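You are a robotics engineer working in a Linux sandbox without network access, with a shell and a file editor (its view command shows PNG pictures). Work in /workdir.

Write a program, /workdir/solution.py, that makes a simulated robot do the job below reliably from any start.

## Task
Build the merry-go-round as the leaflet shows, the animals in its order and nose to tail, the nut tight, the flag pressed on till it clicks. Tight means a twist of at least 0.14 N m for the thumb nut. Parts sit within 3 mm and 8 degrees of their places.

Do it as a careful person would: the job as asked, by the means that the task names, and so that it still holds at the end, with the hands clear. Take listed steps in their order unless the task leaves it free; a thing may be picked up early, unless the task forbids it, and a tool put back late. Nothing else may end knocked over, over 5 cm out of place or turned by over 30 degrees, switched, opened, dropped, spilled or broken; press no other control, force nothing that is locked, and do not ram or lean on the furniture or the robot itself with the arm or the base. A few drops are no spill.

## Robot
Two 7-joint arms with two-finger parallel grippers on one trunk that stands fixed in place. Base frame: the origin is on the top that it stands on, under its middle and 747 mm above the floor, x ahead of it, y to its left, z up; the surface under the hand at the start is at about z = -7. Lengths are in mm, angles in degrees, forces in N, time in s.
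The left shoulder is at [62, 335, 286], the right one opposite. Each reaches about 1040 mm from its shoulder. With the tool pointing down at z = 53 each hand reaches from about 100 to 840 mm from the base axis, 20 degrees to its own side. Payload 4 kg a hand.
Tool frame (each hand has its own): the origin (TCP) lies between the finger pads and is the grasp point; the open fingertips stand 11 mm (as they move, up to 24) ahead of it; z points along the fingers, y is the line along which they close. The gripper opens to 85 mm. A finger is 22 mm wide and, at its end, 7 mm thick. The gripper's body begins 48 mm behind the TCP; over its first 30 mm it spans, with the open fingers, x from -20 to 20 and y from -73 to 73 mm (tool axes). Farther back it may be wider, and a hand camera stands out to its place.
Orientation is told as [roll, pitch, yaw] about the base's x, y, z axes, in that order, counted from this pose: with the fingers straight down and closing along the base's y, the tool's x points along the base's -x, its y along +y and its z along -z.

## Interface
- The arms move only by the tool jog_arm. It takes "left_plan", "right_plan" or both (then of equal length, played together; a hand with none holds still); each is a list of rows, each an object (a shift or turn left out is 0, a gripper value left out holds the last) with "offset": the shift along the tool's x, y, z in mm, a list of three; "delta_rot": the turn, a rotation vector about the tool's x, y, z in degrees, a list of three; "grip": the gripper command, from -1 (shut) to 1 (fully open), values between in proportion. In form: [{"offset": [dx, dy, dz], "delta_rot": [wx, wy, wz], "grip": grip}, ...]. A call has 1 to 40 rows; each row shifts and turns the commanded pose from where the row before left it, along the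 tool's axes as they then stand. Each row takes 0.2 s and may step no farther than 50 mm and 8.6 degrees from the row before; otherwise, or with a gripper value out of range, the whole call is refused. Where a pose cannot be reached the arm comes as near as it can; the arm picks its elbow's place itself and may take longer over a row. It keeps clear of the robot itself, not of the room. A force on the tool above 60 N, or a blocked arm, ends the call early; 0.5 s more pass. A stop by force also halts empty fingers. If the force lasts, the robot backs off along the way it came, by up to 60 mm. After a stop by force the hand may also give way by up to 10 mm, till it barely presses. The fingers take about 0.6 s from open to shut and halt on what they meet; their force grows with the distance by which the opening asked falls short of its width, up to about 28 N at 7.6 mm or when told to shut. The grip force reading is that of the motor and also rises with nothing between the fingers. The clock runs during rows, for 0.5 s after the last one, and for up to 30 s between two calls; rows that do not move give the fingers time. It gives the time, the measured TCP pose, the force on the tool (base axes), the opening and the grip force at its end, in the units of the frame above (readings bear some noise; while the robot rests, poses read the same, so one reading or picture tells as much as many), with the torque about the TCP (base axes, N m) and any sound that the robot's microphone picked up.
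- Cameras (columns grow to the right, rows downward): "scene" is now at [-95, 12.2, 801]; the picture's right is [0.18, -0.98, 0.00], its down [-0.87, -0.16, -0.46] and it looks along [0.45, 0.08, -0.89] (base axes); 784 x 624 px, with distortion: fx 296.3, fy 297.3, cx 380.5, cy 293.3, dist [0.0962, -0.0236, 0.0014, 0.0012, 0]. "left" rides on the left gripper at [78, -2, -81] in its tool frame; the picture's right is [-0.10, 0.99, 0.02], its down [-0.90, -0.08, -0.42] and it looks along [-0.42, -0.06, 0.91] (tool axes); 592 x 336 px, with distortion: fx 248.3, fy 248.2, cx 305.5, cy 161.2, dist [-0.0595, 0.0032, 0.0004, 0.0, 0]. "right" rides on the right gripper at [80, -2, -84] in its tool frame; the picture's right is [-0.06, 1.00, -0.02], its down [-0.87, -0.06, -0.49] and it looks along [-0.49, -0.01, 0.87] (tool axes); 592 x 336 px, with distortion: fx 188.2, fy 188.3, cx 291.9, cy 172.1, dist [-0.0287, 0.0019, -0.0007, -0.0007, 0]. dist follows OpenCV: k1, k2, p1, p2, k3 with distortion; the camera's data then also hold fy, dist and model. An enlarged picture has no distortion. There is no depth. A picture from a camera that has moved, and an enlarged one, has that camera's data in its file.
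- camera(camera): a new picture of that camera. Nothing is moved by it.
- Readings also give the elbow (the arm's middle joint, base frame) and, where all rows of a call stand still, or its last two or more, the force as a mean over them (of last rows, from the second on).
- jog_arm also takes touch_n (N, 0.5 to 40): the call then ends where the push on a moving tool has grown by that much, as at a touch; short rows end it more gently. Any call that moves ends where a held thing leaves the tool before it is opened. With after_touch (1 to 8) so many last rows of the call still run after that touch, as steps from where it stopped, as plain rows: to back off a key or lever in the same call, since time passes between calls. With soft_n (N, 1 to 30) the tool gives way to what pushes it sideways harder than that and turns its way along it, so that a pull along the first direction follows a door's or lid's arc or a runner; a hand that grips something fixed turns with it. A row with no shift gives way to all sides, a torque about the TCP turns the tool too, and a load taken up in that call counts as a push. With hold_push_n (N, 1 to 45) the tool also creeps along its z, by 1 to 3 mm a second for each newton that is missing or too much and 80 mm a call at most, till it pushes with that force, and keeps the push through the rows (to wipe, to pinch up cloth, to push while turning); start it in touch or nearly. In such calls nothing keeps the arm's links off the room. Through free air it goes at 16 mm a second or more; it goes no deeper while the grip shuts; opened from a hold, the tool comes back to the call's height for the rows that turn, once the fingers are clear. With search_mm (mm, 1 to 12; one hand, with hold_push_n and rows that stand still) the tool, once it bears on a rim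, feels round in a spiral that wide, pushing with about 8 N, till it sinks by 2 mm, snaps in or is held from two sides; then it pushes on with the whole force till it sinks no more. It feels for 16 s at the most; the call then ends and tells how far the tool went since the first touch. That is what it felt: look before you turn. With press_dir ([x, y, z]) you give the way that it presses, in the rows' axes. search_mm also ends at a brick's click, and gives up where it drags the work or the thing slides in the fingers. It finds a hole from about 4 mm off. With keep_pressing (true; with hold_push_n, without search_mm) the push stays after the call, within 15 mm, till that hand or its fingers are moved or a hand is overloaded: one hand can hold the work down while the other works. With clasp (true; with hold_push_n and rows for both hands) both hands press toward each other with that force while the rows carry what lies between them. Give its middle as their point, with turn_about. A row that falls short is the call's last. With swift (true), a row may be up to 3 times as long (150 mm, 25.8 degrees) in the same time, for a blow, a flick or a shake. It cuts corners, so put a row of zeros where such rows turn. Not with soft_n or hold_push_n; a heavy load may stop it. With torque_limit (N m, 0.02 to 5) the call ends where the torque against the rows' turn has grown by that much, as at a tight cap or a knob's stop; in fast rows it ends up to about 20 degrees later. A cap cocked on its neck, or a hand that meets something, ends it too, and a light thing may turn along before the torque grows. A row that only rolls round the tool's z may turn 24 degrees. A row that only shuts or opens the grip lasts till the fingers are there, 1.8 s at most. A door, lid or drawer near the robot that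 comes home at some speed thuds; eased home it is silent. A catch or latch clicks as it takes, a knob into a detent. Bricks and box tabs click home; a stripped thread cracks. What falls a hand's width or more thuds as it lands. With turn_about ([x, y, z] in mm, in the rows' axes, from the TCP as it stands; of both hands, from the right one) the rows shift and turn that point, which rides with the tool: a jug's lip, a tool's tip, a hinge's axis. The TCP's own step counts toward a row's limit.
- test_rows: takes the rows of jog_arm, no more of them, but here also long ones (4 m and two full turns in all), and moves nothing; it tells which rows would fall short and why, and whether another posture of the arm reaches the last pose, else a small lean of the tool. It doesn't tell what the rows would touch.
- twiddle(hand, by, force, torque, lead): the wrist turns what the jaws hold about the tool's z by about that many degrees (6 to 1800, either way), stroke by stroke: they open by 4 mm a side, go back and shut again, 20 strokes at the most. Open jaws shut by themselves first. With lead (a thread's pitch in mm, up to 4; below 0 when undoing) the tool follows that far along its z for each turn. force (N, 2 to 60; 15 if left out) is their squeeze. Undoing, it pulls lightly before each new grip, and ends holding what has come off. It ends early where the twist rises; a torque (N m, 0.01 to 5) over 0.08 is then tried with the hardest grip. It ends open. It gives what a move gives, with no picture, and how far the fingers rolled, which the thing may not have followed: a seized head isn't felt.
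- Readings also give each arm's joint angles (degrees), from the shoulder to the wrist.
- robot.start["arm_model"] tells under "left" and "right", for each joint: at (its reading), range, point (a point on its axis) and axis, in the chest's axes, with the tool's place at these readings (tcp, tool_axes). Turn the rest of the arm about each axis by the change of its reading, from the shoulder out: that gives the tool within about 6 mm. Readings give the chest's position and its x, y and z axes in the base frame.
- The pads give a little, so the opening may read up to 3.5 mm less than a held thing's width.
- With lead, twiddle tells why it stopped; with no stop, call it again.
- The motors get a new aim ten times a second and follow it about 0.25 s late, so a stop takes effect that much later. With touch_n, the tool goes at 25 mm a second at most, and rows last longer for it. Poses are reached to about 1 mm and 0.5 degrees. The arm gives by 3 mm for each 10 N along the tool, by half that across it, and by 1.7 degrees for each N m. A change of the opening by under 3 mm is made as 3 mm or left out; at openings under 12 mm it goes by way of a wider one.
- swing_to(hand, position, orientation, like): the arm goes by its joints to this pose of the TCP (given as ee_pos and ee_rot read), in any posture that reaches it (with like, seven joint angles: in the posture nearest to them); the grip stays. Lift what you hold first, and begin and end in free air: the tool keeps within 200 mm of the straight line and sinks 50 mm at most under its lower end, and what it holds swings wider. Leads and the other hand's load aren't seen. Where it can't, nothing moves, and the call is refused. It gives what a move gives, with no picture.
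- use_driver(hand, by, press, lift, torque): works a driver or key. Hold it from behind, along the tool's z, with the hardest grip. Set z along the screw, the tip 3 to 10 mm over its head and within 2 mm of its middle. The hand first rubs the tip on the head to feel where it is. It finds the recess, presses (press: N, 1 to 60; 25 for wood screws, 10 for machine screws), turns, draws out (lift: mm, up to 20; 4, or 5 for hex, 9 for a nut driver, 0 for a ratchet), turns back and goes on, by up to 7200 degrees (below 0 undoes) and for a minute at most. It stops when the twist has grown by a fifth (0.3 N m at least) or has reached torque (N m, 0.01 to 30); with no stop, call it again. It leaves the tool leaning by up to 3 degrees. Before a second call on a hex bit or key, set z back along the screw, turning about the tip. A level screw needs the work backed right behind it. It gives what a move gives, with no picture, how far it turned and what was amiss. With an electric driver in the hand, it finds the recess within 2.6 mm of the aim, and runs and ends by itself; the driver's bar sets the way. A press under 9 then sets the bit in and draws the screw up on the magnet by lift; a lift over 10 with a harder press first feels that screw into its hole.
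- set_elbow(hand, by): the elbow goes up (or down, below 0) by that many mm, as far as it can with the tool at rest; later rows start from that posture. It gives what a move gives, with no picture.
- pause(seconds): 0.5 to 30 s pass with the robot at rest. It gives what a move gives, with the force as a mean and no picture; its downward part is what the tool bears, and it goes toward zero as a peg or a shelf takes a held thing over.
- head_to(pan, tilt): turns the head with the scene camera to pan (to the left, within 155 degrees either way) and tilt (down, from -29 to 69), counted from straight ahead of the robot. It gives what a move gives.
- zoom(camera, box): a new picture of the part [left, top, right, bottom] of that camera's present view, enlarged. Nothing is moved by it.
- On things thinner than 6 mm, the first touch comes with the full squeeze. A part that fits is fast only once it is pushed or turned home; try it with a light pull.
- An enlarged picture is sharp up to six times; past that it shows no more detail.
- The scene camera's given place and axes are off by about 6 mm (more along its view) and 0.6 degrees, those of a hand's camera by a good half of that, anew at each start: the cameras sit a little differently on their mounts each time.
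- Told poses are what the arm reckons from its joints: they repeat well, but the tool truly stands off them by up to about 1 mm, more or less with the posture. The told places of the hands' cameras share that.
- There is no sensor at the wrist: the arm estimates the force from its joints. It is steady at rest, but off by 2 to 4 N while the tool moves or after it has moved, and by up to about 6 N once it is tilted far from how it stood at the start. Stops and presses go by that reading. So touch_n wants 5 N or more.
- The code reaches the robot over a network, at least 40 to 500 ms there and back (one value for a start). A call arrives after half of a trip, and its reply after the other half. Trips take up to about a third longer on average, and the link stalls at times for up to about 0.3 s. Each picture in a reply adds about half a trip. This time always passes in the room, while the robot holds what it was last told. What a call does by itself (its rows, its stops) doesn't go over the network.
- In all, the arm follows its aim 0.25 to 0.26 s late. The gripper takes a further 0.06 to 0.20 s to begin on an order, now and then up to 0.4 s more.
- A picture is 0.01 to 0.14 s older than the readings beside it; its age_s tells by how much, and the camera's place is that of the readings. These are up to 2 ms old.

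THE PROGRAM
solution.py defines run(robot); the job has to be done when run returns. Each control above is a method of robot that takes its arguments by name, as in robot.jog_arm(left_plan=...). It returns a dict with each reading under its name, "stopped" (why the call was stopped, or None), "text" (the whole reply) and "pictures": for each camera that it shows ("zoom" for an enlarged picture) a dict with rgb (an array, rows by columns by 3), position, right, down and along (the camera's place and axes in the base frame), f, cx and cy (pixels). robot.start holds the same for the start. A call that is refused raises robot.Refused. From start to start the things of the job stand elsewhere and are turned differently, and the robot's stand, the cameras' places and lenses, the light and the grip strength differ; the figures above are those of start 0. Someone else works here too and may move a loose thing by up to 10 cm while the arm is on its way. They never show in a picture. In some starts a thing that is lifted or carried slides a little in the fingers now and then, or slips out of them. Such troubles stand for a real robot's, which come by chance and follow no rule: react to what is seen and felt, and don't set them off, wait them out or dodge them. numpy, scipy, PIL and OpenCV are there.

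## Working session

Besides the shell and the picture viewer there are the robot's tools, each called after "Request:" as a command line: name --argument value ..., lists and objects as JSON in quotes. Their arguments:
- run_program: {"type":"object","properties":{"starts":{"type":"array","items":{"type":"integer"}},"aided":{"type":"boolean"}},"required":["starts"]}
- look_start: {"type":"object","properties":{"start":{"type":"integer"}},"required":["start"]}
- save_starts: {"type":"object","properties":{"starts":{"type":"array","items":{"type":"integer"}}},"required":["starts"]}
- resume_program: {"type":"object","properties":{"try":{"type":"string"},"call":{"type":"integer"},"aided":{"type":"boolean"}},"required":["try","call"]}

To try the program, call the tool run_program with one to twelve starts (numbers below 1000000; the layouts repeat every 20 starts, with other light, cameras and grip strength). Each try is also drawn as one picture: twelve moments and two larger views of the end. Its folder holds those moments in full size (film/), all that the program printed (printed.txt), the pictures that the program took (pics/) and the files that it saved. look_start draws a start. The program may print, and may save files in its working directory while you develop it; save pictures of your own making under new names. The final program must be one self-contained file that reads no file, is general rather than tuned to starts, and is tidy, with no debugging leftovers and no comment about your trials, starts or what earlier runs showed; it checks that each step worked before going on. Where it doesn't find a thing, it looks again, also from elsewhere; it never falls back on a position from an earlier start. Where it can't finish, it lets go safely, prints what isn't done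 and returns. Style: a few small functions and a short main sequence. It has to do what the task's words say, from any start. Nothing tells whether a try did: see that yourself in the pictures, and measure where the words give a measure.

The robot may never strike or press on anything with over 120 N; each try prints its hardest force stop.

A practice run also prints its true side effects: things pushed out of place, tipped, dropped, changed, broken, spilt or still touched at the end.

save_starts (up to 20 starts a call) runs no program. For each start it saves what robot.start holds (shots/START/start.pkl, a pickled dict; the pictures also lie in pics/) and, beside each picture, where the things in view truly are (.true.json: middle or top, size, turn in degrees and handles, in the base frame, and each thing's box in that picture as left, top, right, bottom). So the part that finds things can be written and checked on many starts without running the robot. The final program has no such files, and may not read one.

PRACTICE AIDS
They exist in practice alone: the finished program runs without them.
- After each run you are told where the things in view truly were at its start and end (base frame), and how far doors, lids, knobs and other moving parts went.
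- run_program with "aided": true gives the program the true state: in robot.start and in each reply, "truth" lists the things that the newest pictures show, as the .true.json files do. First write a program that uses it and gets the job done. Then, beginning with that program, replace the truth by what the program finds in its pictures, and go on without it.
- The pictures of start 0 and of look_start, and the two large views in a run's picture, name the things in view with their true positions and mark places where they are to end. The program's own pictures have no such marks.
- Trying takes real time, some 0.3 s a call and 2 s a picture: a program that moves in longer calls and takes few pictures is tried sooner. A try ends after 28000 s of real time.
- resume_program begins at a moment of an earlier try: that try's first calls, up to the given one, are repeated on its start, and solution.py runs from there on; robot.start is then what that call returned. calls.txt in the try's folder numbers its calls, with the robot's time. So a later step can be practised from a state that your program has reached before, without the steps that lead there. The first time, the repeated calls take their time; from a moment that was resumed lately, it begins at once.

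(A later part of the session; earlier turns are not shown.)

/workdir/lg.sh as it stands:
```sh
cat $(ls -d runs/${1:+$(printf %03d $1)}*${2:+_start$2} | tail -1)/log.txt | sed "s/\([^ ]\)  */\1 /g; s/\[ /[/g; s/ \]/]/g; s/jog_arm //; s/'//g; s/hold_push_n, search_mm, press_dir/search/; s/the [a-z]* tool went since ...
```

```bash
cd /workdir && X='set_elbow\|swing_to\|look ' bash lg.sh 37 8 | awk '/pick nut/{f=1} f' | grep -v "is_seated\|TROUBLE" | awk '/spot/ && /NO/{printf "%s%s ",$3,$6; next} {print}' | cut -c1-170 | head -30
```

```text
1231 pick nut (-159, 22) w28.8 [5.6 0.2 21.7]
1240 glance roof True p158 0.93 d[0 0.1 0] y10.1
1243 check_hold p159 own0.87 both0.90>0.90/2 fix0.95[-0.8 0.5 -0.4] d[0.3 0.1 -0.4 0.1 -0.3 0] [267.3 -17 192.2] y-17 t0.5 err[-0.7 -0 0.2] y87 t0
1243 glance roof True p162 0.93 d[-0 -0 0] y10.1
1257 #641 [touch_n] [269.6 -17.3 177.1] F [0 -1.8 -1.6] w 28.8 : TOUCH
1257 lower True (-179, 22)
1260 place roof
1266 locate nut p164 0.96 [267 -17.2 154.7] y-18 t0.4 err[0 -0.2 0.7] y87 t0
1266 glance roof True p165 0.98 d[-0.1 0 0] y10.1
1283 glance nut True p166 0.93 d[0.2 0.1 -0] y-17.6
1289 #660 [touch_n] [269.1 -17.2 176] F [0.9 -0.6 -0.1] w 42.8 
1290 pick nut (-12, -14) w28.3 [-3.4 -0 21.4]
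1294 glance roof True p167 0.98 d[-1.8 0.3 0] y10.1
1298 check_hold p168 own0.83 both0.84>0.85/2 fix0.94[-0.4 0.4 -0.4] d[-0.1 0.3 -3.9 -0 1.7 0] [265.1 -16.5 188.4] y-25 t1.6 err[0.1 0.5 0.4] y85 t1
1298 glance roof True p171 0.97 d[0 -0 0] y10.1
1311 #680 [touch_n] [265.7 -17 180.1] F [0.5 0.2 -0.1] w 28.1 : TOUCH
1311 lower True (-20, -12)
1314 place roof
1322 locate nut p173 0.94 [264.9 -16.6 154.7] y-26 t0.1 err[-0.1 0.4 0.7] y85 t0
1322 glance roof True p174 0.96 d[-0.2 -0.1 0] y9.9
1331 glance nut True p175 0.92 d[0.1 0.3 0] y-25.6
1337 #697 [touch_n] [265.5 -17.2 175.7] F [0.8 -0.9 -0.7] w 43.2 
1338 pick nut (-23, -14) w28.3 [-4.3 0.4 20.8]
1339 #699 [] [265.4 -17.5 212.5] F [0.2 0.9 -1.9] w 0.0 : the held thing left the tool
1339 PRINT Trying again: the nut slipped out of the fingers.
r0.00 l0.00 r0.15 r0.00 r0.28 r0.17 r0.20 l0.39 l0.70 l0.00 l0.00 l0.68 1494 PRINT Trying again: not found: nut.
r0.00 l0.00 r0.35 r0.10 r0.00 r0.00 r0.00 l0.00 l0.27 l0.16 l0.00 l0.24 1648 PRINT Trying again: not found: nut.
r0.00 l0.00 r0.00 r0.00 r0.00 r0.23 r0.35 l0.30 l0.07 1770 spot l nut p340 0.00 [133.9 -94.1 14.2] y56 t88.0 err[-130.1 -74.1 -139.8] y81 t0
1786 Traceback (most recent call last):
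  File "solution.py", line 1500, in run
```

```bash
cd /workdir && for r in 32 37; do for d in runs/0${r}_*; do grep "is_seated nut" $d/log.txt | sed -n 2p | sed 's/  */ /g' | cut -d' ' -f4-8 | tr '\n' ';'; done; done; echo; python sh.py 3 37:14 102 103 104 37:17 33 178 37:9 33
```

```text
True [ 0.4 -0.5 8.4;True [-0.7 -0.2 8.1 0.;True [ 0.1 -0.7 8.3;True [ 0.6 -0.4 9.7;True [ 0.7 0. 8.2;True [-0.9 1. 7.8 -1.4;True [-0.7 -0.1 7.9 0.;True [ 0.3 -0.9 7.9;True [ 0.5 -0.2 8.4;True [ 0.5 0.2 9.9;False [ 0.1 -0. 11.1;
```

View /workdir/v/a.png

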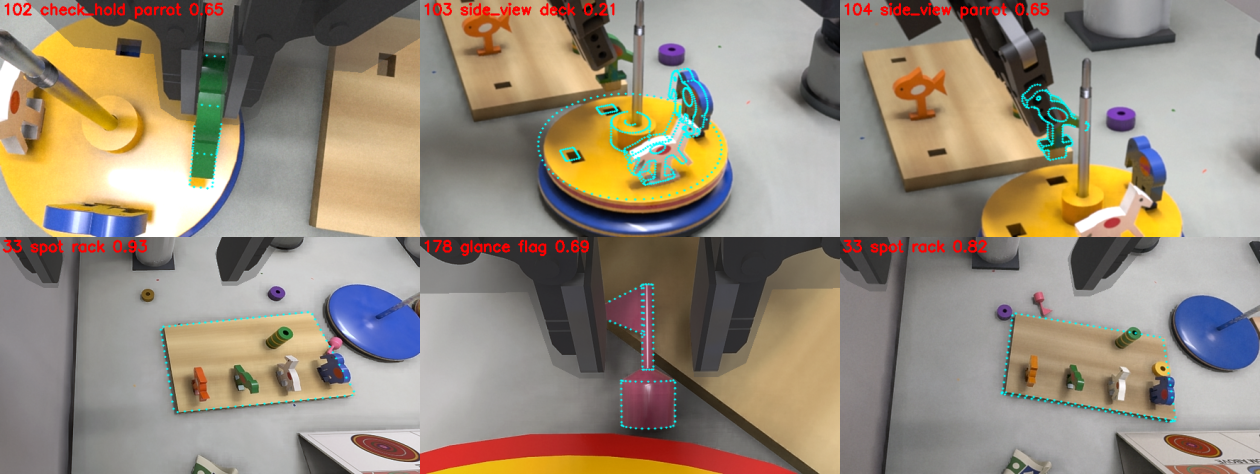

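```bash
cd /workdir && wc -l src/* && cat src/a_pose.py src/b_shapes.py src/c_vision.py
```

```text
  109 src/a_pose.py
  231 src/b_shapes.py
  173 src/c_vision.py
  124 src/e_room.py
  212 src/f_hand.py
  169 src/g_find.py
  310 src/h_build.py
  101 src/m_main.py
 1429 total
"""Builds the merry-go-round from its leaflet.

Every thing has a small solid model. Colour tells where to look for it, its edges in enlarged
pictures give its pose, and the same model keeps the hands clear of it.
Poses are 4 x 4 matrices; lengths are in mm, angles in degrees.
"""
from contextlib import contextmanager, suppress
from copy import copy
from functools import lru_cache
from itertools import product
from operator import itemgetter

import cv2
import numpy as np
from numpy.linalg import inv, norm
from scipy.optimize import least_squares, linear_sum_assignment
from scipy.spatial.transform import Rotation


class Trouble(Exception):
    """A step did not work out."""


# ---------------------------------------------------------------- poses and arm kinematics

def shift(x=0.0, y=0.0, z=0.0):
    pose = np.eye(4)
    pose[:3, 3] = x, y, z
    return pose


def turn(axes, degrees):
    pose = np.eye(4)
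    pose[:3, :3] = Rotation.from_euler(axes, degrees, degrees=True).as_matrix()
    return pose


def orbit(point, degrees):
    """A turn round the upright line through a point."""
    return shift(*point) @ turn('z', degrees) @ inv(shift(*point))


def from_vector(six):
    """The pose for a shift and a rotation vector."""
    pose = shift(*six[:3])
    pose[:3, :3] = cv2.Rodrigues(np.radians(six[3:6]))[0]
    return pose


def to_vector(pose):
    return np.r_[pose[:3, 3], Rotation.from_matrix(pose[:3, :3]).as_rotvec(degrees=True)]


def apply(pose, points):
    return np.asarray(points) @ pose[:3, :3].T + pose[:3, 3]


def unit(vectors):
    return vectors / (norm(vectors, axis=-1, keepdims=True) + 1e-9)


def bearing(vector):
    return np.degrees(np.arctan2(vector[1], vector[0]))


def tilt(pose):
    return np.degrees(np.arccos(np.clip(pose[2, 2], -1, 1)))


def level(pose):
    return shift(*pose[:3, 3]) @ turn('z', bearing(pose[:, 0]))


def scaled(pose, scale):
    return shift(*pose[:3, 3] * (scale - 1)) @ pose


def tool_at(point, yaw, lean):
    """A tool pose with the fingers down, leaning towards its camera (or away, below 0)."""
    return shift(*point) @ turn('yz', [180 - lean, yaw])


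UPPER_ARM, FOREARM, WRIST = 420.8, 314.3, 309.5


def forward(shoulder, q):
    """The tool pose for six joint angles, with the elbow straight above the arm."""
    return (shift(*shoulder) @ turn('ZY', q[:2]) @ shift(z=UPPER_ARM) @ turn('y', q[2])
            @ shift(z=FOREARM) @ turn('ZYZ', q[3:]) @ shift(z=WRIST) @ turn('z', 180))


def posture(shoulder, pose):
    """The six joint angles that give a tool pose."""
    wrist = apply(pose, [0, 0, -WRIST]) - shoulder
    span = np.clip(norm(wrist), 150, 730)
    bend = np.arccos((span ** 2 - UPPER_ARM ** 2 - FOREARM ** 2) / (2 * UPPER_ARM * FOREARM))
    pitch = np.degrees(np.arccos(unit(wrist)[2]) - np.arcsin(FOREARM * np.sin(bend) / span))
    pan, bend = bearing(wrist), np.degrees(bend)
    rest = turn('ZY', [pan, pitch + bend]).T[:3, :3] @ pose[:3, :3] * [-1, -1, 1]
    return np.array([pan, pitch, bend, bearing(rest[:, 2]), tilt(rest), bearing(rest[2] * [-1, 1, 1])])


def cheapest(options, surcharge):
    """The item of (cost, item) pairs that costs least with its surcharge; None if all cost infinitely much."""
    best = np.inf, None
    for cost, item in sorted(options, key=itemgetter(0)):
        if cost < best[0] - 0.3:
            best = min(best, (cost + surcharge(item), item), key=itemgetter(0))
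    return best[1]

# ---------------------------------------------------------------- models of the things

def pairs(*numbers):
    """Points of a plane, as complex numbers."""
    return np.reshape(numbers, (-1, 2)) @ [1, 1j]


def oval(x, z, long, short, angle=0):
    rim = np.exp(2j * np.pi * np.arange(14) / 14)
    return x + 1j * z + (long * rim.real + 1j * short * rim.imag) * np.exp(1j * np.radians(angle))


def rectangle(left, right, bottom, top):
    return pairs(left, bottom, right, bottom, right, top, left, top)


def upright(point, y=0.0):
    return np.array([point.real, y, point.imag])


def dots(outline, spacing):
    """Points along a closed outline, each with the direction of its side."""
    for start, side in zip(outline, np.roll(outline, -1) - outline):
        count = int(np.ceil(abs(side) / spacing))
        for k in range(count):
            yield start + side * (k + 0.5) / count, side / abs(side)


class Solid:
    """An anticlockwise outline in the x-z plane, spun round z or drawn out along y.

    Its edges are rows of point, direction and the normals of the two faces that meet there.
    Paint is a list of outlines on the flat faces; on a spun solid, a corner without a bend is paint.
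    """

    def __init__(self, outline, thickness=None, paint=()):
        self.outline, self.thickness, self.to_local = outline, thickness, np.eye(4)
        self.sides = np.roll(outline, -1) - outline
        normals = -1j * self.sides / abs(self.sides)
        corners = [[upright(v) for v in row] for row in zip(outline, np.roll(normals, 1), normals)]
        spacing = max(2, np.ptp(outline.real) / 25, np.ptp(outline.imag) / 25)
        rows = self.drawn_edges(corners, spacing, paint) if thickness else self.spun_edges(corners, spacing)
        self.edges = np.array(list(rows))

    def at(self, pose):
        other = copy(self)
        other.to_local, other.edges = self.to_local @ inv(pose), self.edges @ pose[:3, :3].T
        other.edges[:, 0] += pose[:3, 3]
        return other

    def spun_edges(self, corners, spacing):
        across = np.array([0, 1.0, 0])
        rings = [([point, across, a, b], int(np.clip(3 * point[0], 12, 72))) for point, a, b in corners if point[0]]
        for point, way in dots(self.outline, spacing):
            normal, bend = upright(-1j * way), across * way.imag * np.tan(np.pi / 48)
            if way.imag > 0.5:
                rings.append(([upright(point), upright(way), normal - bend, normal + bend], 48))
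        for edge, count in rings:
            yield from np.array(edge) @ Rotation.from_euler('z', np.c_[:count] * 2 * np.pi / count).as_matrix()

    def drawn_edges(self, corners, spacing, paint):
        across, half = np.array([0, 1.0, 0]), self.thickness / 2
        for (point, a, b), y in product(corners, (-0.6, 0, 0.6)):
            yield point + across * y * half, across, a, b
        for face, line in product((-1, 1), (self.outline, *paint)):
            for point, way in dots(line, spacing):
                other = upright(-1j * way) if line is self.outline else across * face
                yield upright(point, half * face), upright(way), across * face, other

    def distance(self, points):
        """How far points lie outside the solid (below 0 inside)."""
        x, y, z = apply(self.to_local, points).T
        offset = ((x if self.thickness else np.hypot(x, y)) + 1j * z)[:, None] - self.outline
        gap = abs(offset - np.clip((offset / self.sides).real, 0, 1) * self.sides).min(1)
        gap[np.angle(np.roll(offset, -1, 1) * offset.conj()).sum(1) > np.pi] *= -1
        if not self.thickness:
            return gap
        beside = abs(y) - self.thickness / 2
        return np.where((gap > 0) & (beside > 0), np.hypot(gap, beside), np.maximum(gap, beside))


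def ring(radius, height, bore, stripes=()):
    return [Solid(np.r_[bore, radius + 1j * np.r_[0, stripes, height], bore + 1j * height])]


def animal(saddle, eye, *body):
    foot = pairs(-4, 4, -12, 4, -12, 0, -7, 0, -7, -9, 7, -9, 7, 0, 12, 0, 12, 4, 4, 4)
    return [Solid(np.r_[foot, pairs(*body)], 10, [oval(*saddle), oval(*eye, 1.5, 1.5)[::2]])]


def slab(outline, height):
    """An outline in the x-y plane, drawn out downwards."""
    return Solid(outline, height).at(shift(z=-height / 2) @ turn('x', -90))


def block(length, width, height, top):
    return slab(rectangle(-length / 2, length / 2, -width / 2, width / 2), height).at(top)


SHEET = shift(z=9) @ turn('xz', [-31, -90])  # the leaflet leans back
DECK_SLOTS = [turn('z', 90 * k) @ shift(50, 0, 10) @ turn('z', 90) for k in range(4)]
RACK_SLOTS = [shift(40, y, 14) for y in (-105, -35, 35, 105)]
SHAPES = {
    'base': [Solid(pairs(0, 0, 77.6, 0, 77.6, 15.2, 77.2, 16, 76.2, 16.8, 68, 20, 4, 20, 4, 140, 3, 142,
                         3, 158.5, 1.5, 161, 0, 161))],
    'collar': ring(13, 10, 4.5),
    'deck': [Solid(pairs(4.4, 0, 71.9, 0, 71.9, 10, 15, 10, 15, 28, 4.4, 28))]
            + [block(15, 11, 9, slot) for slot in DECK_SLOTS],
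    'column': ring(11, 44, 4.5, [6, 9, 20, 23, 34, 37]),
    'roof': [Solid(np.r_[4.4, 75, np.interp([75, 72, 66, 48, 45, 28, 24, 15], [15, 75], [15 + 20j, 75 + 4j]),
                         15 + 32j, 4.4 + 32j])],
    'nut': ring(14, 13, 4.3),
    'flag': [Solid(pairs(3, 0, 9, 0, 9, 15, 1.8, 18.5, 1.8, 46, 0, 46, 0, 13, 3, 13)),
             Solid(pairs(1, 30, 21, 38, 1, 46), 2)],
    'horse': animal((-3, 30.4, 6, 4), (17, 43.3), 4, 20.3, 9.2, 22, 17.8, 11.1, 21.6, 12.8, 13.2, 25.6,
                    17.5, 38.7, 24, 36, 25.5, 39.9, 16.6, 48.2, 14.8, 48.2, 13, 52, 12, 47.5, 6.4, 34.4,
                    -3, 35.6, -10, 34.6, -15, 31.7, -24.6, 28.7, -23.6, 22.6, -17.2, 26.6, -16.8, 24.6,
                    -21.5, 12.5, -18, 10.7, -10, 21.3, -4, 20.2),
    'elephant': animal((-6.1, 34.6, 7.9, 7), (16.9, 38.4), 4, 20, 5, 20, 5.8, 10, 12.8, 10, 12.9, 26.8,
                       18.6, 28.2, 22, 16.8, 25.7, 17.6, 22.8, 36, 21.6, 41, 17.8, 45.4, 13, 47, 8.5, 45.6,
                       4.3, 42.2, -3.5, 44, -11, 42.7, -16, 40, -19.6, 35.8, -20.8, 31, -19.6, 26.3,
                       -17.8, 23.6, -16.8, 10.2, -9.9, 10.2, -9, 19, -4, 18),
    'parrot': animal((0, 28.3, 8.9, 4.5, 35), (15, 44.3), 4, 21, 7.5, 23.3, 11.5, 26.6, 14.2, 30.8,
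                     15.2, 35.6, 19, 38.5, 23.7, 37.9, 23.7, 43.7, 19.3, 46.3, 17, 49.2, 13, 50.3, 9, 49.1,
                     6, 45.6, 5.5, 40.4, 0, 39.3, -5, 36.3, -9.3, 30, -11.3, 24.1, -25.4, 15, -23.7, 10.2,
                     -9, 18.3, -4, 19),
    'fish': animal((2, 30.2, 6.9, 4.1, -15), (17, 33.2), 4, 20.6, 12, 21.5, 18.3, 23.8, 22.4, 27.4,
                   23.9, 31.5, 22.4, 35.8, 18.3, 39.3, 12, 41.6, 8, 42.2, -2.9, 49.4, -3.9, 41, -8.4, 39.3,
                   -13.4, 34.4, -24.7, 43.4, -22, 32, -24.7, 20.3, -13.4, 29, -12.4, 27.4, -8.4, 24, -4, 22.3),
    'rack': [block(150, 280, 14, shift(z=14))],
    'leaflet': [Solid(rectangle(-210, 210, 0, 297), 2, [rectangle(-200, 200, 10, 266), oval(121, 48, 32, 32)]).at(SHEET)],
}
ANIMALS = ('elephant', 'parrot', 'fish', 'horse')
RINGS = ('collar', 'column', 'nut')

# The patch of colour that gives a thing away: its hue (None for white), its radius and its place.
PATCHES = {
    'base': (223, 70, (0, 0, 18)), 'collar': (46, 12, (0, 0, 7)), 'deck': (46, 65, (0, 0, 10)),
    'column': (130, 12, (0, 0, 33)), 'roof': (358, 65, (0, 0, 12)), 'nut': (268, 13, (0, 0, 8)),
    'flag': (332, 10, (0, 0, 9)), 'horse': (None, 12, (0, 0, 30)), 'elephant': (226, 13, (0, 0, 30)),
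    'parrot': (128, 13, (0, 0, 30)), 'fish': (22, 13, (0, 0, 30)), 'rack': (36, 80, (0, 0, 14)),
    'leaflet': (355, 35, apply(SHEET, (121, 0, 48))),
}


class Thing:
    """A model at its size, with the pose where it was last seen (None if that is not known)."""

    def __init__(self, name, scale=1.0, pose=None, solids=None):
        self.name, self.scale, self.pose = name, scale, pose
        self.solids = solids or SHAPES[name]
        self.edges = np.concatenate([solid.edges for solid in self.solids])
        self.box = np.array([self.edges[:, 0].min(0), self.edges[:, 0].max(0)])
        self.cloud = self.edges[::len(self.edges) // 400 + 1, 0]
        if name in ('base', 'deck'):  # their striped rims show edges that the models do not have
            self.edges = self.edges[self.edges[:, 0, 2] > 9]
        bend = (unit(self.edges[:, 2]) * unit(self.edges[:, 3])).sum(1)
        self.marked = (bend < 0.8) | (bend > 0.9999)

    def at(self, pose, growth=1):
        other = copy(self)
        other.pose, other.scale = pose, self.scale * growth
        return other

    def turned(self, rotation):
        return self.at(shift(*self.middle) @ rotation @ shift(*-self.middle) @ self.pose)

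    def centred(self, point):
        return self.at(shift(*(point - self.middle)) @ self.pose)

    @property
    def middle(self):
        return apply(self.pose, self.box.mean(0) * self.scale)

    @property
    def size(self):
        return np.ptp(self.box, axis=0) * self.scale

    @property
    def points(self):
        return apply(self.pose, self.cloud * self.scale)

    def alike(self):
        """All the poses in which it takes up the same room."""
        if self.name in (*ANIMALS, 'rack', 'leaflet') or self.solids != SHAPES[self.name]:
            return [self.pose]
        if self.name == 'deck':
            return [self.pose @ turn('z', yaw) for yaw in range(0, 360, 90)]
        ends = [self.pose]
        if self.name in RINGS:
            ends.append(self.pose @ shift(z=self.size[2]) @ turn('x', 180))
        return [shift(*end[:3, 3]) @ turn('ZYZ', [bearing(end[:, 2]), tilt(end), spin])
                for end, spin in product(ends, range(0, 360, 20)) if tilt(end) < 135]

    def resting_ways(self):
        """The poses in which it may stand or lie on a level top."""
        ways, yaws = [np.eye(4)], {'deck': range(0, 360, 4), 'rack': range(-40, 41, 4), 'leaflet': range(-32, 33, 4)}
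        if self.name == 'flag':
            lying = (96, 76), (96, 128), (96, 180), (96, -128), (96, -76), (73, 80), (73, -80)
            ways = [shift(z=10 * self.scale) @ turn('YZ', angles) for angles in lying]
        elif self.name in ANIMALS:
            fallen = turn('x', -90), turn('x', 90), turn('y', -56), turn('y', 63)
            ways += [shift(z=-self.at(way).points[:, 2].min()) @ way for way in fallen]
        elif self.name in RINGS:
            ways = [shift(z=self.size[0] / 2) @ turn('y', 90)]
        elif self.name not in yaws:
            return ways
        return [np.eye(4)] + [turn('z', yaw) @ way for yaw in yaws.get(self.name, range(0, 360, 12)) for way in ways]

    def distance(self, points, far):
        """How far points lie outside it; infinite for those that are clearly farther than far."""
        local = apply(inv(self.pose), points) / self.scale
        near = ((local > self.box[0] - far) & (local < self.box[1] + far)).all(-1)
        gap = np.full(near.shape, np.inf)
        if near.any():
            gap[near] = np.min([solid.distance(local[near]) for solid in self.solids], axis=0) * self.scale
        return gap

    def visible_edges(self, eye, others=(), most=2000):
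        """Points and directions of at most so many edges that show from a place, in the model's own frame."""
        sight = unit(apply(inv(self.pose), eye) / self.scale - self.edges[:, 0])
        facing = (self.edges[:, 2:] * sight[:, None]).sum(2)
        shown = np.flatnonzero(np.where(self.marked, facing.max(1) > 0.12, facing.prod(1) < 0))
        shown = shown[np.linspace(0, len(shown) - 1, min(most, len(shown)), dtype=int)]
        edges, sight = self.edges[shown], sight[shown]
        steps = 1 + np.arange(14)[:, None] ** 1.7
        rays = apply(self.pose, (edges[:, :1] + sight[:, None] * steps) * self.scale)
        free = np.all([thing.distance(rays, 0).min(1) > -0.1 for thing in (self, *others)], axis=0)
        return edges[free, 0], edges[free, 1]


# ---------------------------------------------------------------- seeing

def sample(image, pixels):
    pixels = np.float32(pixels)
    return cv2.remap(image, pixels[..., 0], pixels[..., 1], cv2.INTER_LINEAR)


def evened(normals):
    """Edge normals weighted so that rare directions count as much as common ones."""
    return normals @ np.linalg.cholesky(inv(normals.T @ normals + np.eye(2) / 2))


class Picture:
    """An enlarged, undistorted picture from a hand's camera; blinds are clouds of points that block its view."""

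    def __init__(self, hand, data, tool, blinds):
        self.hand, self.tool = hand, tool
        self.focal, self.centre = data['f'], np.array([data['cx'], data['cy']])
        self.rgb = np.float32(data['rgb'] / hand.grey)
        self.fields = {}
        self.clear = np.ones(self.rgb.shape[:2], np.float32)
        for blind in blinds:
            cv2.fillConvexPoly(self.clear, cv2.convexHull(np.int32(self.project(blind))), 0)

    @property
    def eye(self):
        return (self.tool @ self.hand.mount)[:3, 3]

    def project(self, points):
        local = apply(inv(self.tool @ self.hand.mount), points)
        return local[..., :2] / np.maximum(local[..., 2:], 1) * self.focal + self.centre

    def sharpness(self, thing):
        """Pixels for each mm at a thing."""
        return self.focal / norm(thing.middle - self.eye)

    def edge_strength(self, pixels, normals, blur, saturate):
        """How well the picture shows edges with these normals at these pixels."""
        blur = max(1, round(blur))
        if blur not in self.fields:
            smooth = cv2.GaussianBlur(3 * self.rgb - 2 * self.rgb.mean(2, keepdims=True), (0, 0), blur)
            slope = (np.gradient(smooth, axis=1) + 1j * np.gradient(smooth, axis=0)) * blur
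            field = (slope ** 2).sum(2) * self.clear
            self.fields[blur] = np.float32(np.dstack([field.real, field.imag]))
        field = sample(self.fields[blur], pixels) @ [1, 1j]
        along = (field * (normals @ [1, -1j]) ** 2).real
        return along / (abs(field) + 0.025 ** 2) if saturate else along / np.sqrt(abs(field) + 1e-9)

    def outline(self, thing, others=(), most=2000):
        """The edge points of a thing that this picture should show, their pixels and normals."""
        points, ways = thing.visible_edges(self.eye, others, most)
        pixels = self.project(apply(thing.pose, points * thing.scale))
        ahead = self.project(apply(thing.pose, (points + 0.1 * ways) * thing.scale)) - pixels
        shown = sample(self.clear, pixels[None])[0] > 0.9 if len(pixels) else []
        return points[shown], pixels[shown], unit(ahead[shown, ::-1] * [1, -1])

    def share(self, thing, others=()):
        """How much of a thing's outline is neither hidden nor outside the picture."""
        return len(self.outline(thing, others)[0]) / max(1, len(thing.visible_edges(self.eye)[0]))

    def match(self, thing, reach, others=()):
        """Pairs the edge points of a thing with the best edges within reach (mm) of them."""
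        points, pixels, normals = self.outline(thing, others)
        if len(points) < 10:
            return []
        reach = max(2.5, reach * self.sharpness(thing))
        steps = np.linspace(-reach, reach, 21)
        strength = self.edge_strength(pixels + normals * steps[:, None, None], normals, reach / 6, False)
        before, here, after = strength[:-2], strength[1:-1], strength[2:]
        peaks = here * (here > before) * (here >= after)
        best = (peaks * np.exp(-(steps[1:-1, None] / reach) ** 2)).argmax(0), np.arange(len(points))
        offset = steps[best[0] + 1] + reach / 20 * ((after - before) / (2 * here - before - after + 1e-9))[best]
        found = peaks[best] > 0.012
        return [(self, points[found], (pixels + normals * offset[:, None])[found], normals[found] * 5 / reach)]

    def score(self, thing, others=()):
        """From 0 to 1: how much of a thing's outline shows where it is thought to be, in all directions."""
        points, pixels, normals = self.outline(thing, others)
        if len(points) < max(30, len(thing.visible_edges(self.eye)[0]) / 4):
            return 0
        steps = np.linspace(-1, 1, 3)[:, None, None] * max(1, 0.2 * self.sharpness(thing))
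        strength = self.edge_strength(pixels + normals * steps, normals, 1, True).max(0)
        return np.linalg.eigvalsh(evened(normals).T * strength @ evened(normals)) @ [0.75, 0.25]

    def tint(self, thing):
        """The share of a thing's place in the picture that has its colour."""
        mask = np.zeros(self.clear.shape, np.uint8)
        cv2.fillConvexPoly(mask, cv2.convexHull(np.int32(self.outline(thing)[1])), 1)
        return likeness(self.rgb, thing.name)[mask > 0].mean()

    def slide(self, thing, reach, step):
        """Slides a thing over the table to where its outline suits best; gives that score and thing."""
        points, _, normals = self.outline(thing, most=200)
        if len(points) < 30:
            return 0, thing
        moves = np.mgrid[-reach:reach + 0.1:step, -reach:reach + 0.1:step, :1].reshape(3, -1).T
        pixels = self.project(apply(thing.pose, points * thing.scale) + moves[:, None])
        strength = self.edge_strength(pixels, normals, 0.4 * step * self.sharpness(thing), True)
        scores = strength @ (evened(normals) ** 2).mean(1)
        return scores.max(), thing.at(shift(*moves[scores.argmax()]) @ thing.pose)


def likeness(rgb, name, leeway=18):
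    """From 0 to 1 for each pixel: how like the colour of a thing it is."""
    hue, saturation, value = np.moveaxis(cv2.cvtColor(rgb, cv2.COLOR_RGB2HSV), 2, 0)
    if PATCHES[name][0] is None:
        return np.clip(rgb.min(2) - 0.4, 0, 1)
    pale = {'rack': 0.05, 'collar': 0.35, 'deck': 0.35, 'fish': 0.4}.get(name, 0.15)
    off = abs((hue - PATCHES[name][0] + 180) % 360 - 180) / (leeway if 10 < PATCHES[name][0] < 60 else 32)
    return np.clip(2 - 2 * off, 0, 1) * np.clip((saturation - pale) / 0.25, 0, 1) * (value > 0.15)


def solve(change, spread, matches):
    """The thing change(values) that lies best on matched edges; spread is how large the values may be."""
    def misfit(values):
        thing, errors = change(values * spread), []
        for picture, points, pixels, normals in matches:
            errors.extend(((picture.project(apply(thing.pose, points * thing.scale)) - pixels) * normals).sum(1))
        return np.r_[np.sign(errors) * np.sqrt(np.log1p(np.square(errors))) / 2, values]
    return change(least_squares(misfit, np.zeros(len(spread)), max_nfev=2 * len(spread)).x * spread)


def fit(thing, pictures, spread, reach, others=(), axes=np.eye(4)):
    """Moves a thing onto its edges, by about spread along and round some axes; gives its score and the thing."""
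    pivot = shift(*(thing.middle - axes[:3, 3])) @ axes
    rest = inv(pivot) @ thing.pose
    for within in np.geomspace(reach, 0.6, 5):
        matches = [match for picture in pictures for match in picture.match(thing, within, others)]
        thing = solve(lambda six: thing.at(pivot @ from_vector(six) @ rest), spread, matches)
    return np.mean([picture.score(thing, others) for picture in pictures]), thing


def nudge(thing, picture, reach, others=()):
    """Like fit, but only shifts the thing, and only across the line of sight."""
    sight = unit(thing.middle - picture.eye)
    axes = turn('ZY', [bearing(sight), np.degrees(np.arccos(sight[2]))])
    return fit(thing, [picture], (2, 2, 0, 0, 0, 0), reach, others, axes)


SEEN, SURE = 0.62, 0.8  # the scores from which a thing counts as seen, and as seen beyond doubt


def tumbles(picture, thing, reach):
    """The likeliest poses of a thing that may lie any way up."""
    ways = [turn('ZXY', [yaw, roll, pitch]) for roll, step in zip(range(-90, 91, 30), (360, 60, 36, 30, 36, 60, 360))
            for yaw, pitch in product(range(0, 360, 20), range(0, 360, step))]
    tweaks = [turn('xyz', angles) for angles in product((-10, 0, 10), repeat=3)]
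    step = max(3, thing.size.max() / 25)
    rough = sorted((picture.slide(thing.turned(way), reach, step) for way in ways), key=itemgetter(0))
    return [max((picture.slide(guess.turned(tweak), step, step / 2) for tweak in tweaks), key=itemgetter(0))[1]
            for _, guess in rough[-20:]]


def best_fits(picture, guesses, reach, others):
    step = max(1.7, guesses[0].size.max() / 45)
    rough = sorted((picture.slide(guess, reach, step) for guess in guesses), key=itemgetter(0))
    return [fit(thing, [picture], (5, 5, 5, 3, 3, 5), 1.5 * step, others) for score, thing in rough[-6:] if score > 0.25]


def recognise(picture, guesses, reach, others):
    """Scores and things, best first, for those guesses at a thing that the picture bears out; it may also have tumbled."""
    found = best_fits(picture, guesses, reach, others)
    if guesses[0].name not in ('base', 'rack', 'leaflet') and all(score < SURE for score, _ in found):
        tumbled = tumbles(picture, guesses[0].centred(np.mean([guess.middle for guess in guesses], 0)), reach + 7)
        found += [(score - (1.1 - picture.share(thing, others)) / 2, thing) for score, thing in best_fits(picture, tumbled, 0, others)]
    return sorted((pair for pair in found if pair[0] > SEEN), key=itemgetter(0), reverse=True)


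def crossing(eyes, points):
    """Where the lines of sight from eyes through points come nearest to each other."""
    across = [np.eye(3) - np.outer(way, way) for way in unit(np.subtract(points, eyes))]
    return np.linalg.lstsq(sum(across), sum(a @ point for a, point in zip(across, points)), rcond=None)[0]
```

```bash
cd /workdir && cat src/e_room.py src/f_hand.py
```

```text
# ---------------------------------------------------------------- the room

HEIGHTS = {'base': 0, 'collar': 20, 'deck': 30, 'column': 58, 'roof': 102, 'nut': 134, 'flag': 150}
ROD_TIP = 161


def plane(height):
    """A grid of points over the table."""
    return np.mgrid[-40:640:2.0, -700:720:2.0, :1].transpose(3, 1, 2, 0)[0] + [0, 0, height]


class Room:
    """What is known about the table and the things on it."""

    def __init__(self):
        self.things = {name: Thing(name) for name in SHAPES}
        self.known, self.built, self.order = set(), ['base'], list(ANIMALS)
        self.table, self.sides, self.growths, self.clicked = -5.0, (-460, 460), (0.93, 1, 1.07), False
        arm = [Solid(rectangle(0, 50, -20, 400)), block(112, 112, 30, shift(z=10))]
        mast = [Solid(rectangle(0, 60, -20, 900)), block(145, 110, 80, shift(12, 0, 170))]
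        self.fixtures = [Thing('arm', 1, shift(60, y), arm) for y in (-330, 330)] + [Thing('mast', 1, shift(), mast)]

    def __getitem__(self, name):
        return self.things[name]

    @property
    def anchor(self):
        """The topmost of the large discs on the rod: it shows where the merry-go-round stands."""
        return self[[name for name in self.built if name in ('base', 'deck', 'roof')][-1]]

    def others(self, *names):
        """All that is known but the named things; the animals that are built in count as a part of the deck."""
        names += tuple(name for name in self.built if name in ANIMALS)
        return [self[name] for name in SHAPES if name in self.known and name not in names] + self.fixtures

    def count_built(self, name, built):
        self.built = [part for part in self.built if part != name] + [name] * built
        riders = [SHAPES[animal][0].at(slot) for animal, slot in zip(self.order, DECK_SLOTS) if animal in self.built]
        self.things['deck'] = Thing('deck', self['deck'].scale, self['deck'].pose, SHAPES['deck'] + riders)

    @contextmanager
    def without(self, names):
        known, self.known = self.known, self.known - set(names)
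        yield
        self.known = known

    def gap(self, thing, *ignored):
        """How far a thing is from the nearest other one, up to 30 mm."""
        return min(other.distance(thing.points, 30).min(initial=30) for other in self.others(thing.name, *ignored))

    def put(self, thing):
        self.things[thing.name] = thing
        self.known.add(thing.name)

    def move_built(self, motion):
        for name in self.built:
            self.put(self[name].at(motion @ self[name].pose))

    def note(self, thing):
        """Takes over a new sighting; what is built moves as one."""
        if thing.name == self.anchor.name and self.anchor.pose is not None:
            self.move_built(level(thing.pose) @ inv(level(self.anchor.pose)))
        self.put(thing)

    def measure(self, base):
        """Takes the table's height and extent and the size of the kit from the base."""
        self.table, self.growths = base.pose[2, 3], (1,)
        self.sides = min(-460, base.pose[1, 3] - 620), max(460, base.pose[1, 3] + 560)
        self.note(base)
        for name in SHAPES.keys() - {'leaflet'}:
            self[name].scale = base.scale

    def note_tub(self, picture):
        """Makes an obstacle of the blue tub that stands behind the parts, and of all that is behind it."""
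        grid = plane(self.table + 100)
        blue = cv2.medianBlur(np.uint8(sample(likeness(picture.rgb, 'base'), picture.project(grid)) > 0.8), 5)
        blue[grid[..., 1] < self['base'].middle[1] + 100] = 0
        for contour in cv2.findContours(cv2.dilate(blue.T, None, iterations=5), cv2.RETR_EXTERNAL, cv2.CHAIN_APPROX_NONE)[0]:
            if np.ptp(contour[..., 1]) > 120:
                corners = cv2.approxPolyDP(contour, 2, True)
                outline = cv2.convexHull(np.int32(np.r_[corners, corners + [125, 0]]))[:, 0] @ [2, 2j]
                self.fixtures.append(Thing('tub', 1, shift(*grid[0, 0]), [slab(outline, 100)]))

    def seat(self, name):
        """The pose of a part in the finished merry-go-round."""
        scale = self['base'].scale
        if name in ANIMALS:
            return level(self['deck'].pose) @ scaled(DECK_SLOTS[self.order.index(name)], scale)
        return shift(*self.anchor.pose[:3, 3]) @ shift(z=(HEIGHTS[name] - HEIGHTS[self.anchor.name]) * scale)

    def ground(self, point, name):
        """The height of the top on which a thing would rest at a point."""
        plumb = np.r_[point[:2], self.table] + np.c_[50:-0.1:-0.2] * [0, 0, 1]
        inside = plumb[:, 2] < self.table + 0.1
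        for top in self.others(name):
            if top.name in ('rack', 'base', 'deck', 'roof') and name not in ('rack', 'base', 'leaflet'):
                inside |= top.distance(plumb, 1) < 0.1
        return self[name].pose[2, 3] if name in self.built[1:] else plumb[inside.argmax(), 2]

    def spots(self, picture, name):
        """The likeliest places of a thing by its colour, leaving out what is known to be something else."""
        hue, radius, place = PATCHES[name]
        grid = plane(self.table + place[2])
        like = sample(likeness(picture.rgb, name) * picture.clear, picture.project(grid))
        patch = cv2.GaussianBlur(like, (0, 0), radius / 4) - cv2.GaussianBlur(like, (0, 0), radius * 0.8)
        peaks = (patch == cv2.dilate(patch, np.ones((radius, radius)))) & (patch > 0.05)
        last = self['rack' if name in ANIMALS and self[name].pose is None else name]
        away = 0 if last.pose is None else np.minimum(last.distance(grid[peaks], 200), 200)
        spots = grid[peaks][np.argsort(-patch[peaks] / (away + 100))]
        rays = spots[:, None] + unit(picture.eye - spots)[:, None] * np.c_[-30:400:5]
        mimics = [other for other in self.others(name, 'rack') if other.name not in PATCHES or other.name == 'leaflet'
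                  or other.name != 'horse' and np.cos(np.radians(PATCHES[other.name][0] - (hue or 0))) > 0.85]
        return spots[np.all([other.distance(rays, 5).min(1, initial=9) > 3 for other in mimics], axis=0)]

    def guesses(self, picture, name, spot, rises=(0,)):
        """A thing in each pose in which it might show its colour at a spot, or higher up on the line of sight."""
        sight = picture.eye - spot
        grounds = {self.ground(spot + sight * rise / sight[2], name) for rise in rises}
        for way, ground, growth in product(self[name].resting_ways(), grounds, self.growths if name == 'base' else [1]):
            patch = apply(way, np.multiply(PATCHES[name][2], self[name].scale))
            place = spot + sight * (ground + patch[2] - spot[2]) / sight[2]
            yield self[name].at(shift(*(place - patch)) @ way, growth)


# ---------------------------------------------------------------- the hands

def fingertip(opening):
    """How far the fingertips stand ahead of the tool's origin."""
    return np.interp(opening, [0, 30, 50, 70, 85], [24.5, 23.5, 21, 16.5, 11.5])


def spaced(start, end, spacing):
    return np.linspace(start, end, int(np.max(np.abs(np.subtract(end, start))) / spacing) + 2)


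@lru_cache(None)
def gripper(opening):
    """Points that fill the gripper, piece by piece, from cross-sections (z, x from and to, y from and to)."""
    tip, half = fingertip(opening), opening / 2
    finger = [(tip, -11, 11, half, half + 7), (tip - 7, -11, 11, half, half + 13.5), (tip - 37, -11, 11, half, half + 14),
              (tip - 44, -19.5, 19.5, half + 4, 35 + opening * 0.4), (tip - 93, -19.5, 19.5, 8, 65 + opening / 11)]
    body = [(-48, -30, 30, 0, 20), (-78, -38, 38, 0, 38), (-84, -55, 40, 0, 30), (-125, -55, 45, 0, 38),
            (-140, -46, 75, 0, 46), (-350, -46, 55, 0, 46)]
    camera = [(-80, 66, 98, 0, 16), (-112, 40, 98, 0, 16)]
    pieces = []
    for part, side in product((finger, body, camera), (-1, 1)):
        for near, far in zip(part, part[1:]):
            gap = 4 + (tip - near[0]) / 14
            pieces.append(np.array([(x, y * side, z) for z, *sides in spaced(near, far, gap)
                                    for x, y in product(spaced(*sides[:2], gap), spaced(*sides[2:], gap))]))
    return pieces


class Hand:
    """An arm with its gripper and camera. The pose of a held thing is kept in the tool's frame."""

    def __init__(self, robot, room, name):
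        self.robot, self.room, self.name, self.side = robot, room, name, 1 if name == 'left' else -1
        self.shoulder = np.array([60, 330 * self.side, 286])
        self.limits = np.array([[-99 + 14 * self.side, -40, 20, -165, 12, -186], [99 + 14 * self.side, 110, 141, 165, 112, 186]])
        self.parking = tool_at((400, 370 * self.side, 350), 180, 0)
        self.held = self.partner = None
        self.read(robot.start)
        self.lens = robot.camera(camera=name)['pictures'][name]
        camera = shift(*self.lens['position'])
        camera[:3, :3] = np.c_[self.lens['right'], self.lens['down'], self.lens['along']]
        self.mount, self.grey = inv(self.pose) @ from_vector(to_vector(camera)), 1

    def read(self, reply):
        place, angles = reply[self.name + '_ee_pos'], reply[self.name + '_ee_rot']
        self.pose = shift(*place) @ turn('xyz', angles) @ turn('y', 180)
        self.opening, self.joints, self.elbow = (reply[f'{self.name}_{key}'] for key in ('gripper_width', 'joint angles', 'elbow'))

    @property
    def down(self):
        return (-self.pose[2, :3]).tolist()

    def call(self, control, **arguments):
        try:
            reply = control(**arguments)
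        except self.robot.Refused as refusal:
            raise Trouble(f'the robot refused: {refusal}') from None
        self.read(reply)
        self.room.clicked |= any(sound in reply['text'].partition('heard')[2] for sound in ('snap', 'click'))
        if self.held and ('left the tool' in reply['text'] or self.opening < 4):
            lost, self.held = self.held, None
            self.room[lost.name].pose = self.pose @ lost.pose
            raise Trouble(f'the {lost.name} slipped out of the fingers')
        return reply

    def jog(self, rows, **options):
        return self.call(self.robot.jog_arm, **{self.name + '_plan': rows}, **options)

    def open(self, opening):
        self.held = None
        self.jog([{'grip': float(opening / 42.5 - 1)}])

    def follow(self, poses, step, **options):
        """Goes through poses in rows of at most step mm; tells whether a touch that it felt for ended that."""
        rows = []
        for start, end in zip([self.pose, *poses], poses):
            way = to_vector(inv(start) @ end)
            stops = [from_vector(way * share) for share in spaced(0, 1, 1 / max(norm(way[:3]) / step, norm(way[3:]) / 8, 0.5))]
            rows += [to_vector(inv(a) @ b).tolist() for a, b in zip(stops, stops[1:])]
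        for first in range(0, len(rows), 40):
            reply = self.jog([{'offset': row[:3], 'delta_rot': row[3:]} for row in rows[first:first + 40]], **options)
            if reply['stopped'] and not options and 'left the tool' not in reply['text']:
                raise Trouble(f'the {self.name} hand was stopped on its way')
            if reply['stopped']:
                return True
        return False

    def miss(self, pose):
        return norm(to_vector(inv(self.pose) @ pose))

    def move(self, pose, step=12, within=0.3):
        """Goes straight to a pose through free air."""
        for _ in range(3):
            if self.miss(pose) > within:
                self.follow([pose], step)
        if self.miss(pose) > 3:
            raise Trouble(f'the {self.name} hand fell short of its aim')

    def feel(self, pose, step):
        """Goes slowly towards a pose; tells whether it touched something."""
        return self.follow([pose], step, touch_n=7)

    def sink(self, pose):
        """Goes down to a pose in steps. The joints stick a little, so each step takes out only part of the error."""
        for height in np.linspace(self.pose[2, 3], pose[2, 3], 7)[1:]:
            self.follow([shift(*(pose - self.pose)[:2, 3] / 3, height - self.pose[2, 3]) @ self.pose], 3)

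    def rise(self):
        self.follow([shift(z=370 - self.pose[2, 3]) @ self.pose], 40)

    def raise_elbow(self):
        """Brings the elbow back up: it drifts aside as the tool turns, and must stay off the walls."""
        drift = abs(np.sin(np.radians(self.joints[1])) * self.joints[2])
        if drift > (5 if abs(np.subtract(self.room.sides, self.elbow[1])).min() < 150 else 13):
            self.call(self.robot.set_elbow, hand=self.name, by=150)

    def swing(self, pose):
        """Goes to a pose by the joints, into the posture that the plans count on."""
        like = np.insert(posture(self.shoulder, pose) * [-self.side, 1, 1, self.side, 1, self.side], 2, 0)
        angles = Rotation.from_matrix((pose @ turn('y', 180))[:3, :3]).as_euler('xyz', degrees=True)
        self.call(self.robot.swing_to, hand=self.name, position=pose[:3, 3].tolist(), orientation=angles.tolist(),
                  like=like.tolist())

    def strain(self, poses, slack=0):
        """How near poses bring the joints to their ends; infinite if the arm cannot pass through them."""
        joints = np.unwrap([posture(self.shoulder, pose) for pose in poses], period=360, axis=0)
        joints[:, 5] -= 360 * round((joints[:, 5].min() + joints[:, 5].max()) / 720)
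        spare = np.minimum(joints - self.limits[0], self.limits[1] - joints).min(0)
        if spare.min() < -slack or abs(np.diff(joints, axis=0)).max(initial=0) > 120:
            return np.inf
        return np.exp(-spare / 12).sum()

    def crowding(self, poses, opening, margin=0):
        """How near the hand comes to things at some poses; infinite if it would not clear them."""
        own = np.concatenate(gripper(round(opening)))[::5 if margin else 1]
        load = self.held.points if self.held else own[:0]
        need = margin + 0.8 + np.r_[(fingertip(opening) - own[:, 2]) / 22, [0] * len(load)]
        points = np.array([apply(pose, np.r_[own, load]) for pose in poses])
        y, z = points[..., 1], points[..., 2]
        walls = np.minimum(y - self.room.sides[0], self.room.sides[1] - y) + np.r_[[margin] * len(own), [99] * len(load)]
        parked = self.partner.parking[:3, 3]
        gaps = [walls, z - self.room.table, np.maximum(self.side * (y - parked[1]) - 60, parked[2] - 30 - z)]
        gaps += [thing.distance(points, 25 + margin) for thing in self.room.others()]
        tightness = np.array([(gap / need).min() for gap in gaps])
        return np.inf if tightness.min() < 1 else (tightness ** -2).sum()

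    def clear_way(self, goal):
        """The lowest clear path to a goal: straight up, across by the joints and straight down."""
        def rises(pose, margin):
            for height in 0, 15, 30, 60, 100, 140, 180, 230, 290:
                above = shift(z=height) @ pose
                if self.strain([pose, above], 5) + self.crowding([above], self.opening, margin) < np.inf:
                    yield height, posture(self.shoulder, above)

        for margin in 25 if self.held else 10, 6, 0.5:
            ends = product(rises(self.pose, margin), rises(goal, margin))
            for (_, start), (_, end) in sorted(ends, key=lambda pair: pair[0][0] + pair[1][0]):
                start[5] += 360 * round((self.joints[6] * self.side - start[5]) / 360)  # the wrist may be past half a turn
                path = [forward(self.shoulder, joints) for joints in spaced(start, end, 2.2)]
                if self.crowding(path, self.opening, margin - 0.5) < np.inf:
                    return path

    def travel(self, goal, within=2):
        """Goes to a pose by a way that is clear of all that is known, with the other hand out of the way."""
        if self.miss(goal) < 5:
            return self.move(goal, within=within)
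        if goal is not self.parking:
            self.partner.travel(self.partner.parking)
        path = self.clear_way(goal)
        if path is None:
            self.rise()
            self.swing(self.parking)
            path = self.clear_way(goal)
        if path is None:
            raise Trouble(f'the {self.name} hand has no clear way')
        self.move(path[0], within=2)
        poses = path[3:-1:3] + path[-1:]
        for first in range(0, len(poses), 6):
            self.follow(poses[first:first + 6], 40)
            self.raise_elbow()
        self.move(goal, within=within)

    def blinds(self, pose, with_held=True, depth=83):
        """The front pieces of the gripper at a pose, and what it holds, as clouds of points."""
        pieces = [piece for piece in gripper(round(self.opening)) if piece[:, 2].min() > -depth]
        return [apply(pose, piece) for piece in pieces + ([self.held.points] if self.held and with_held else [])]

    def picture(self, point=None, radius=0, blinds=None):
        """A picture of the camera's whole view, or of what lies within a radius of a point."""
        size = np.array(self.lens['rgb'].shape[1::-1])
        middle = half = size / 2
        if point is not None:
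            local = apply(inv(self.pose @ self.mount), point)
            ray = np.clip(local[:2] / max(local[2], 1), -2, 2)
            ray *= np.polyval([self.lens['dist'][1], self.lens['dist'][0], 1], ray @ ray)
            half = size * np.clip(radius * self.lens['f'] / max(local[2], 1) / size[1], 1 / 12, 1 / 2)
            middle = np.clip(ray * self.lens['f'] + [self.lens['cx'], self.lens['cy']], half, size - half)
        box = [round(edge) for edge in np.r_[middle - half, middle + half]]
        data = self.robot.zoom(camera=self.name, box=box)['pictures']['zoom']
        return Picture(self, data, self.pose, blinds or self.blinds(self.pose))

    def balance(self):
        """Takes the bare table in front of the robot as light grey."""
        picture = self.picture()
        pixels = picture.project(plane(0)[50:110, 200:500])
        self.grey = np.median(sample(picture.rgb, pixels)[sample(picture.clear, pixels) > 0.9], axis=0) / 1.35

    def portrait(self, thing, blinds=None):
        return self.picture(thing.middle, thing.size.max() / 2 + 18, blinds)
```

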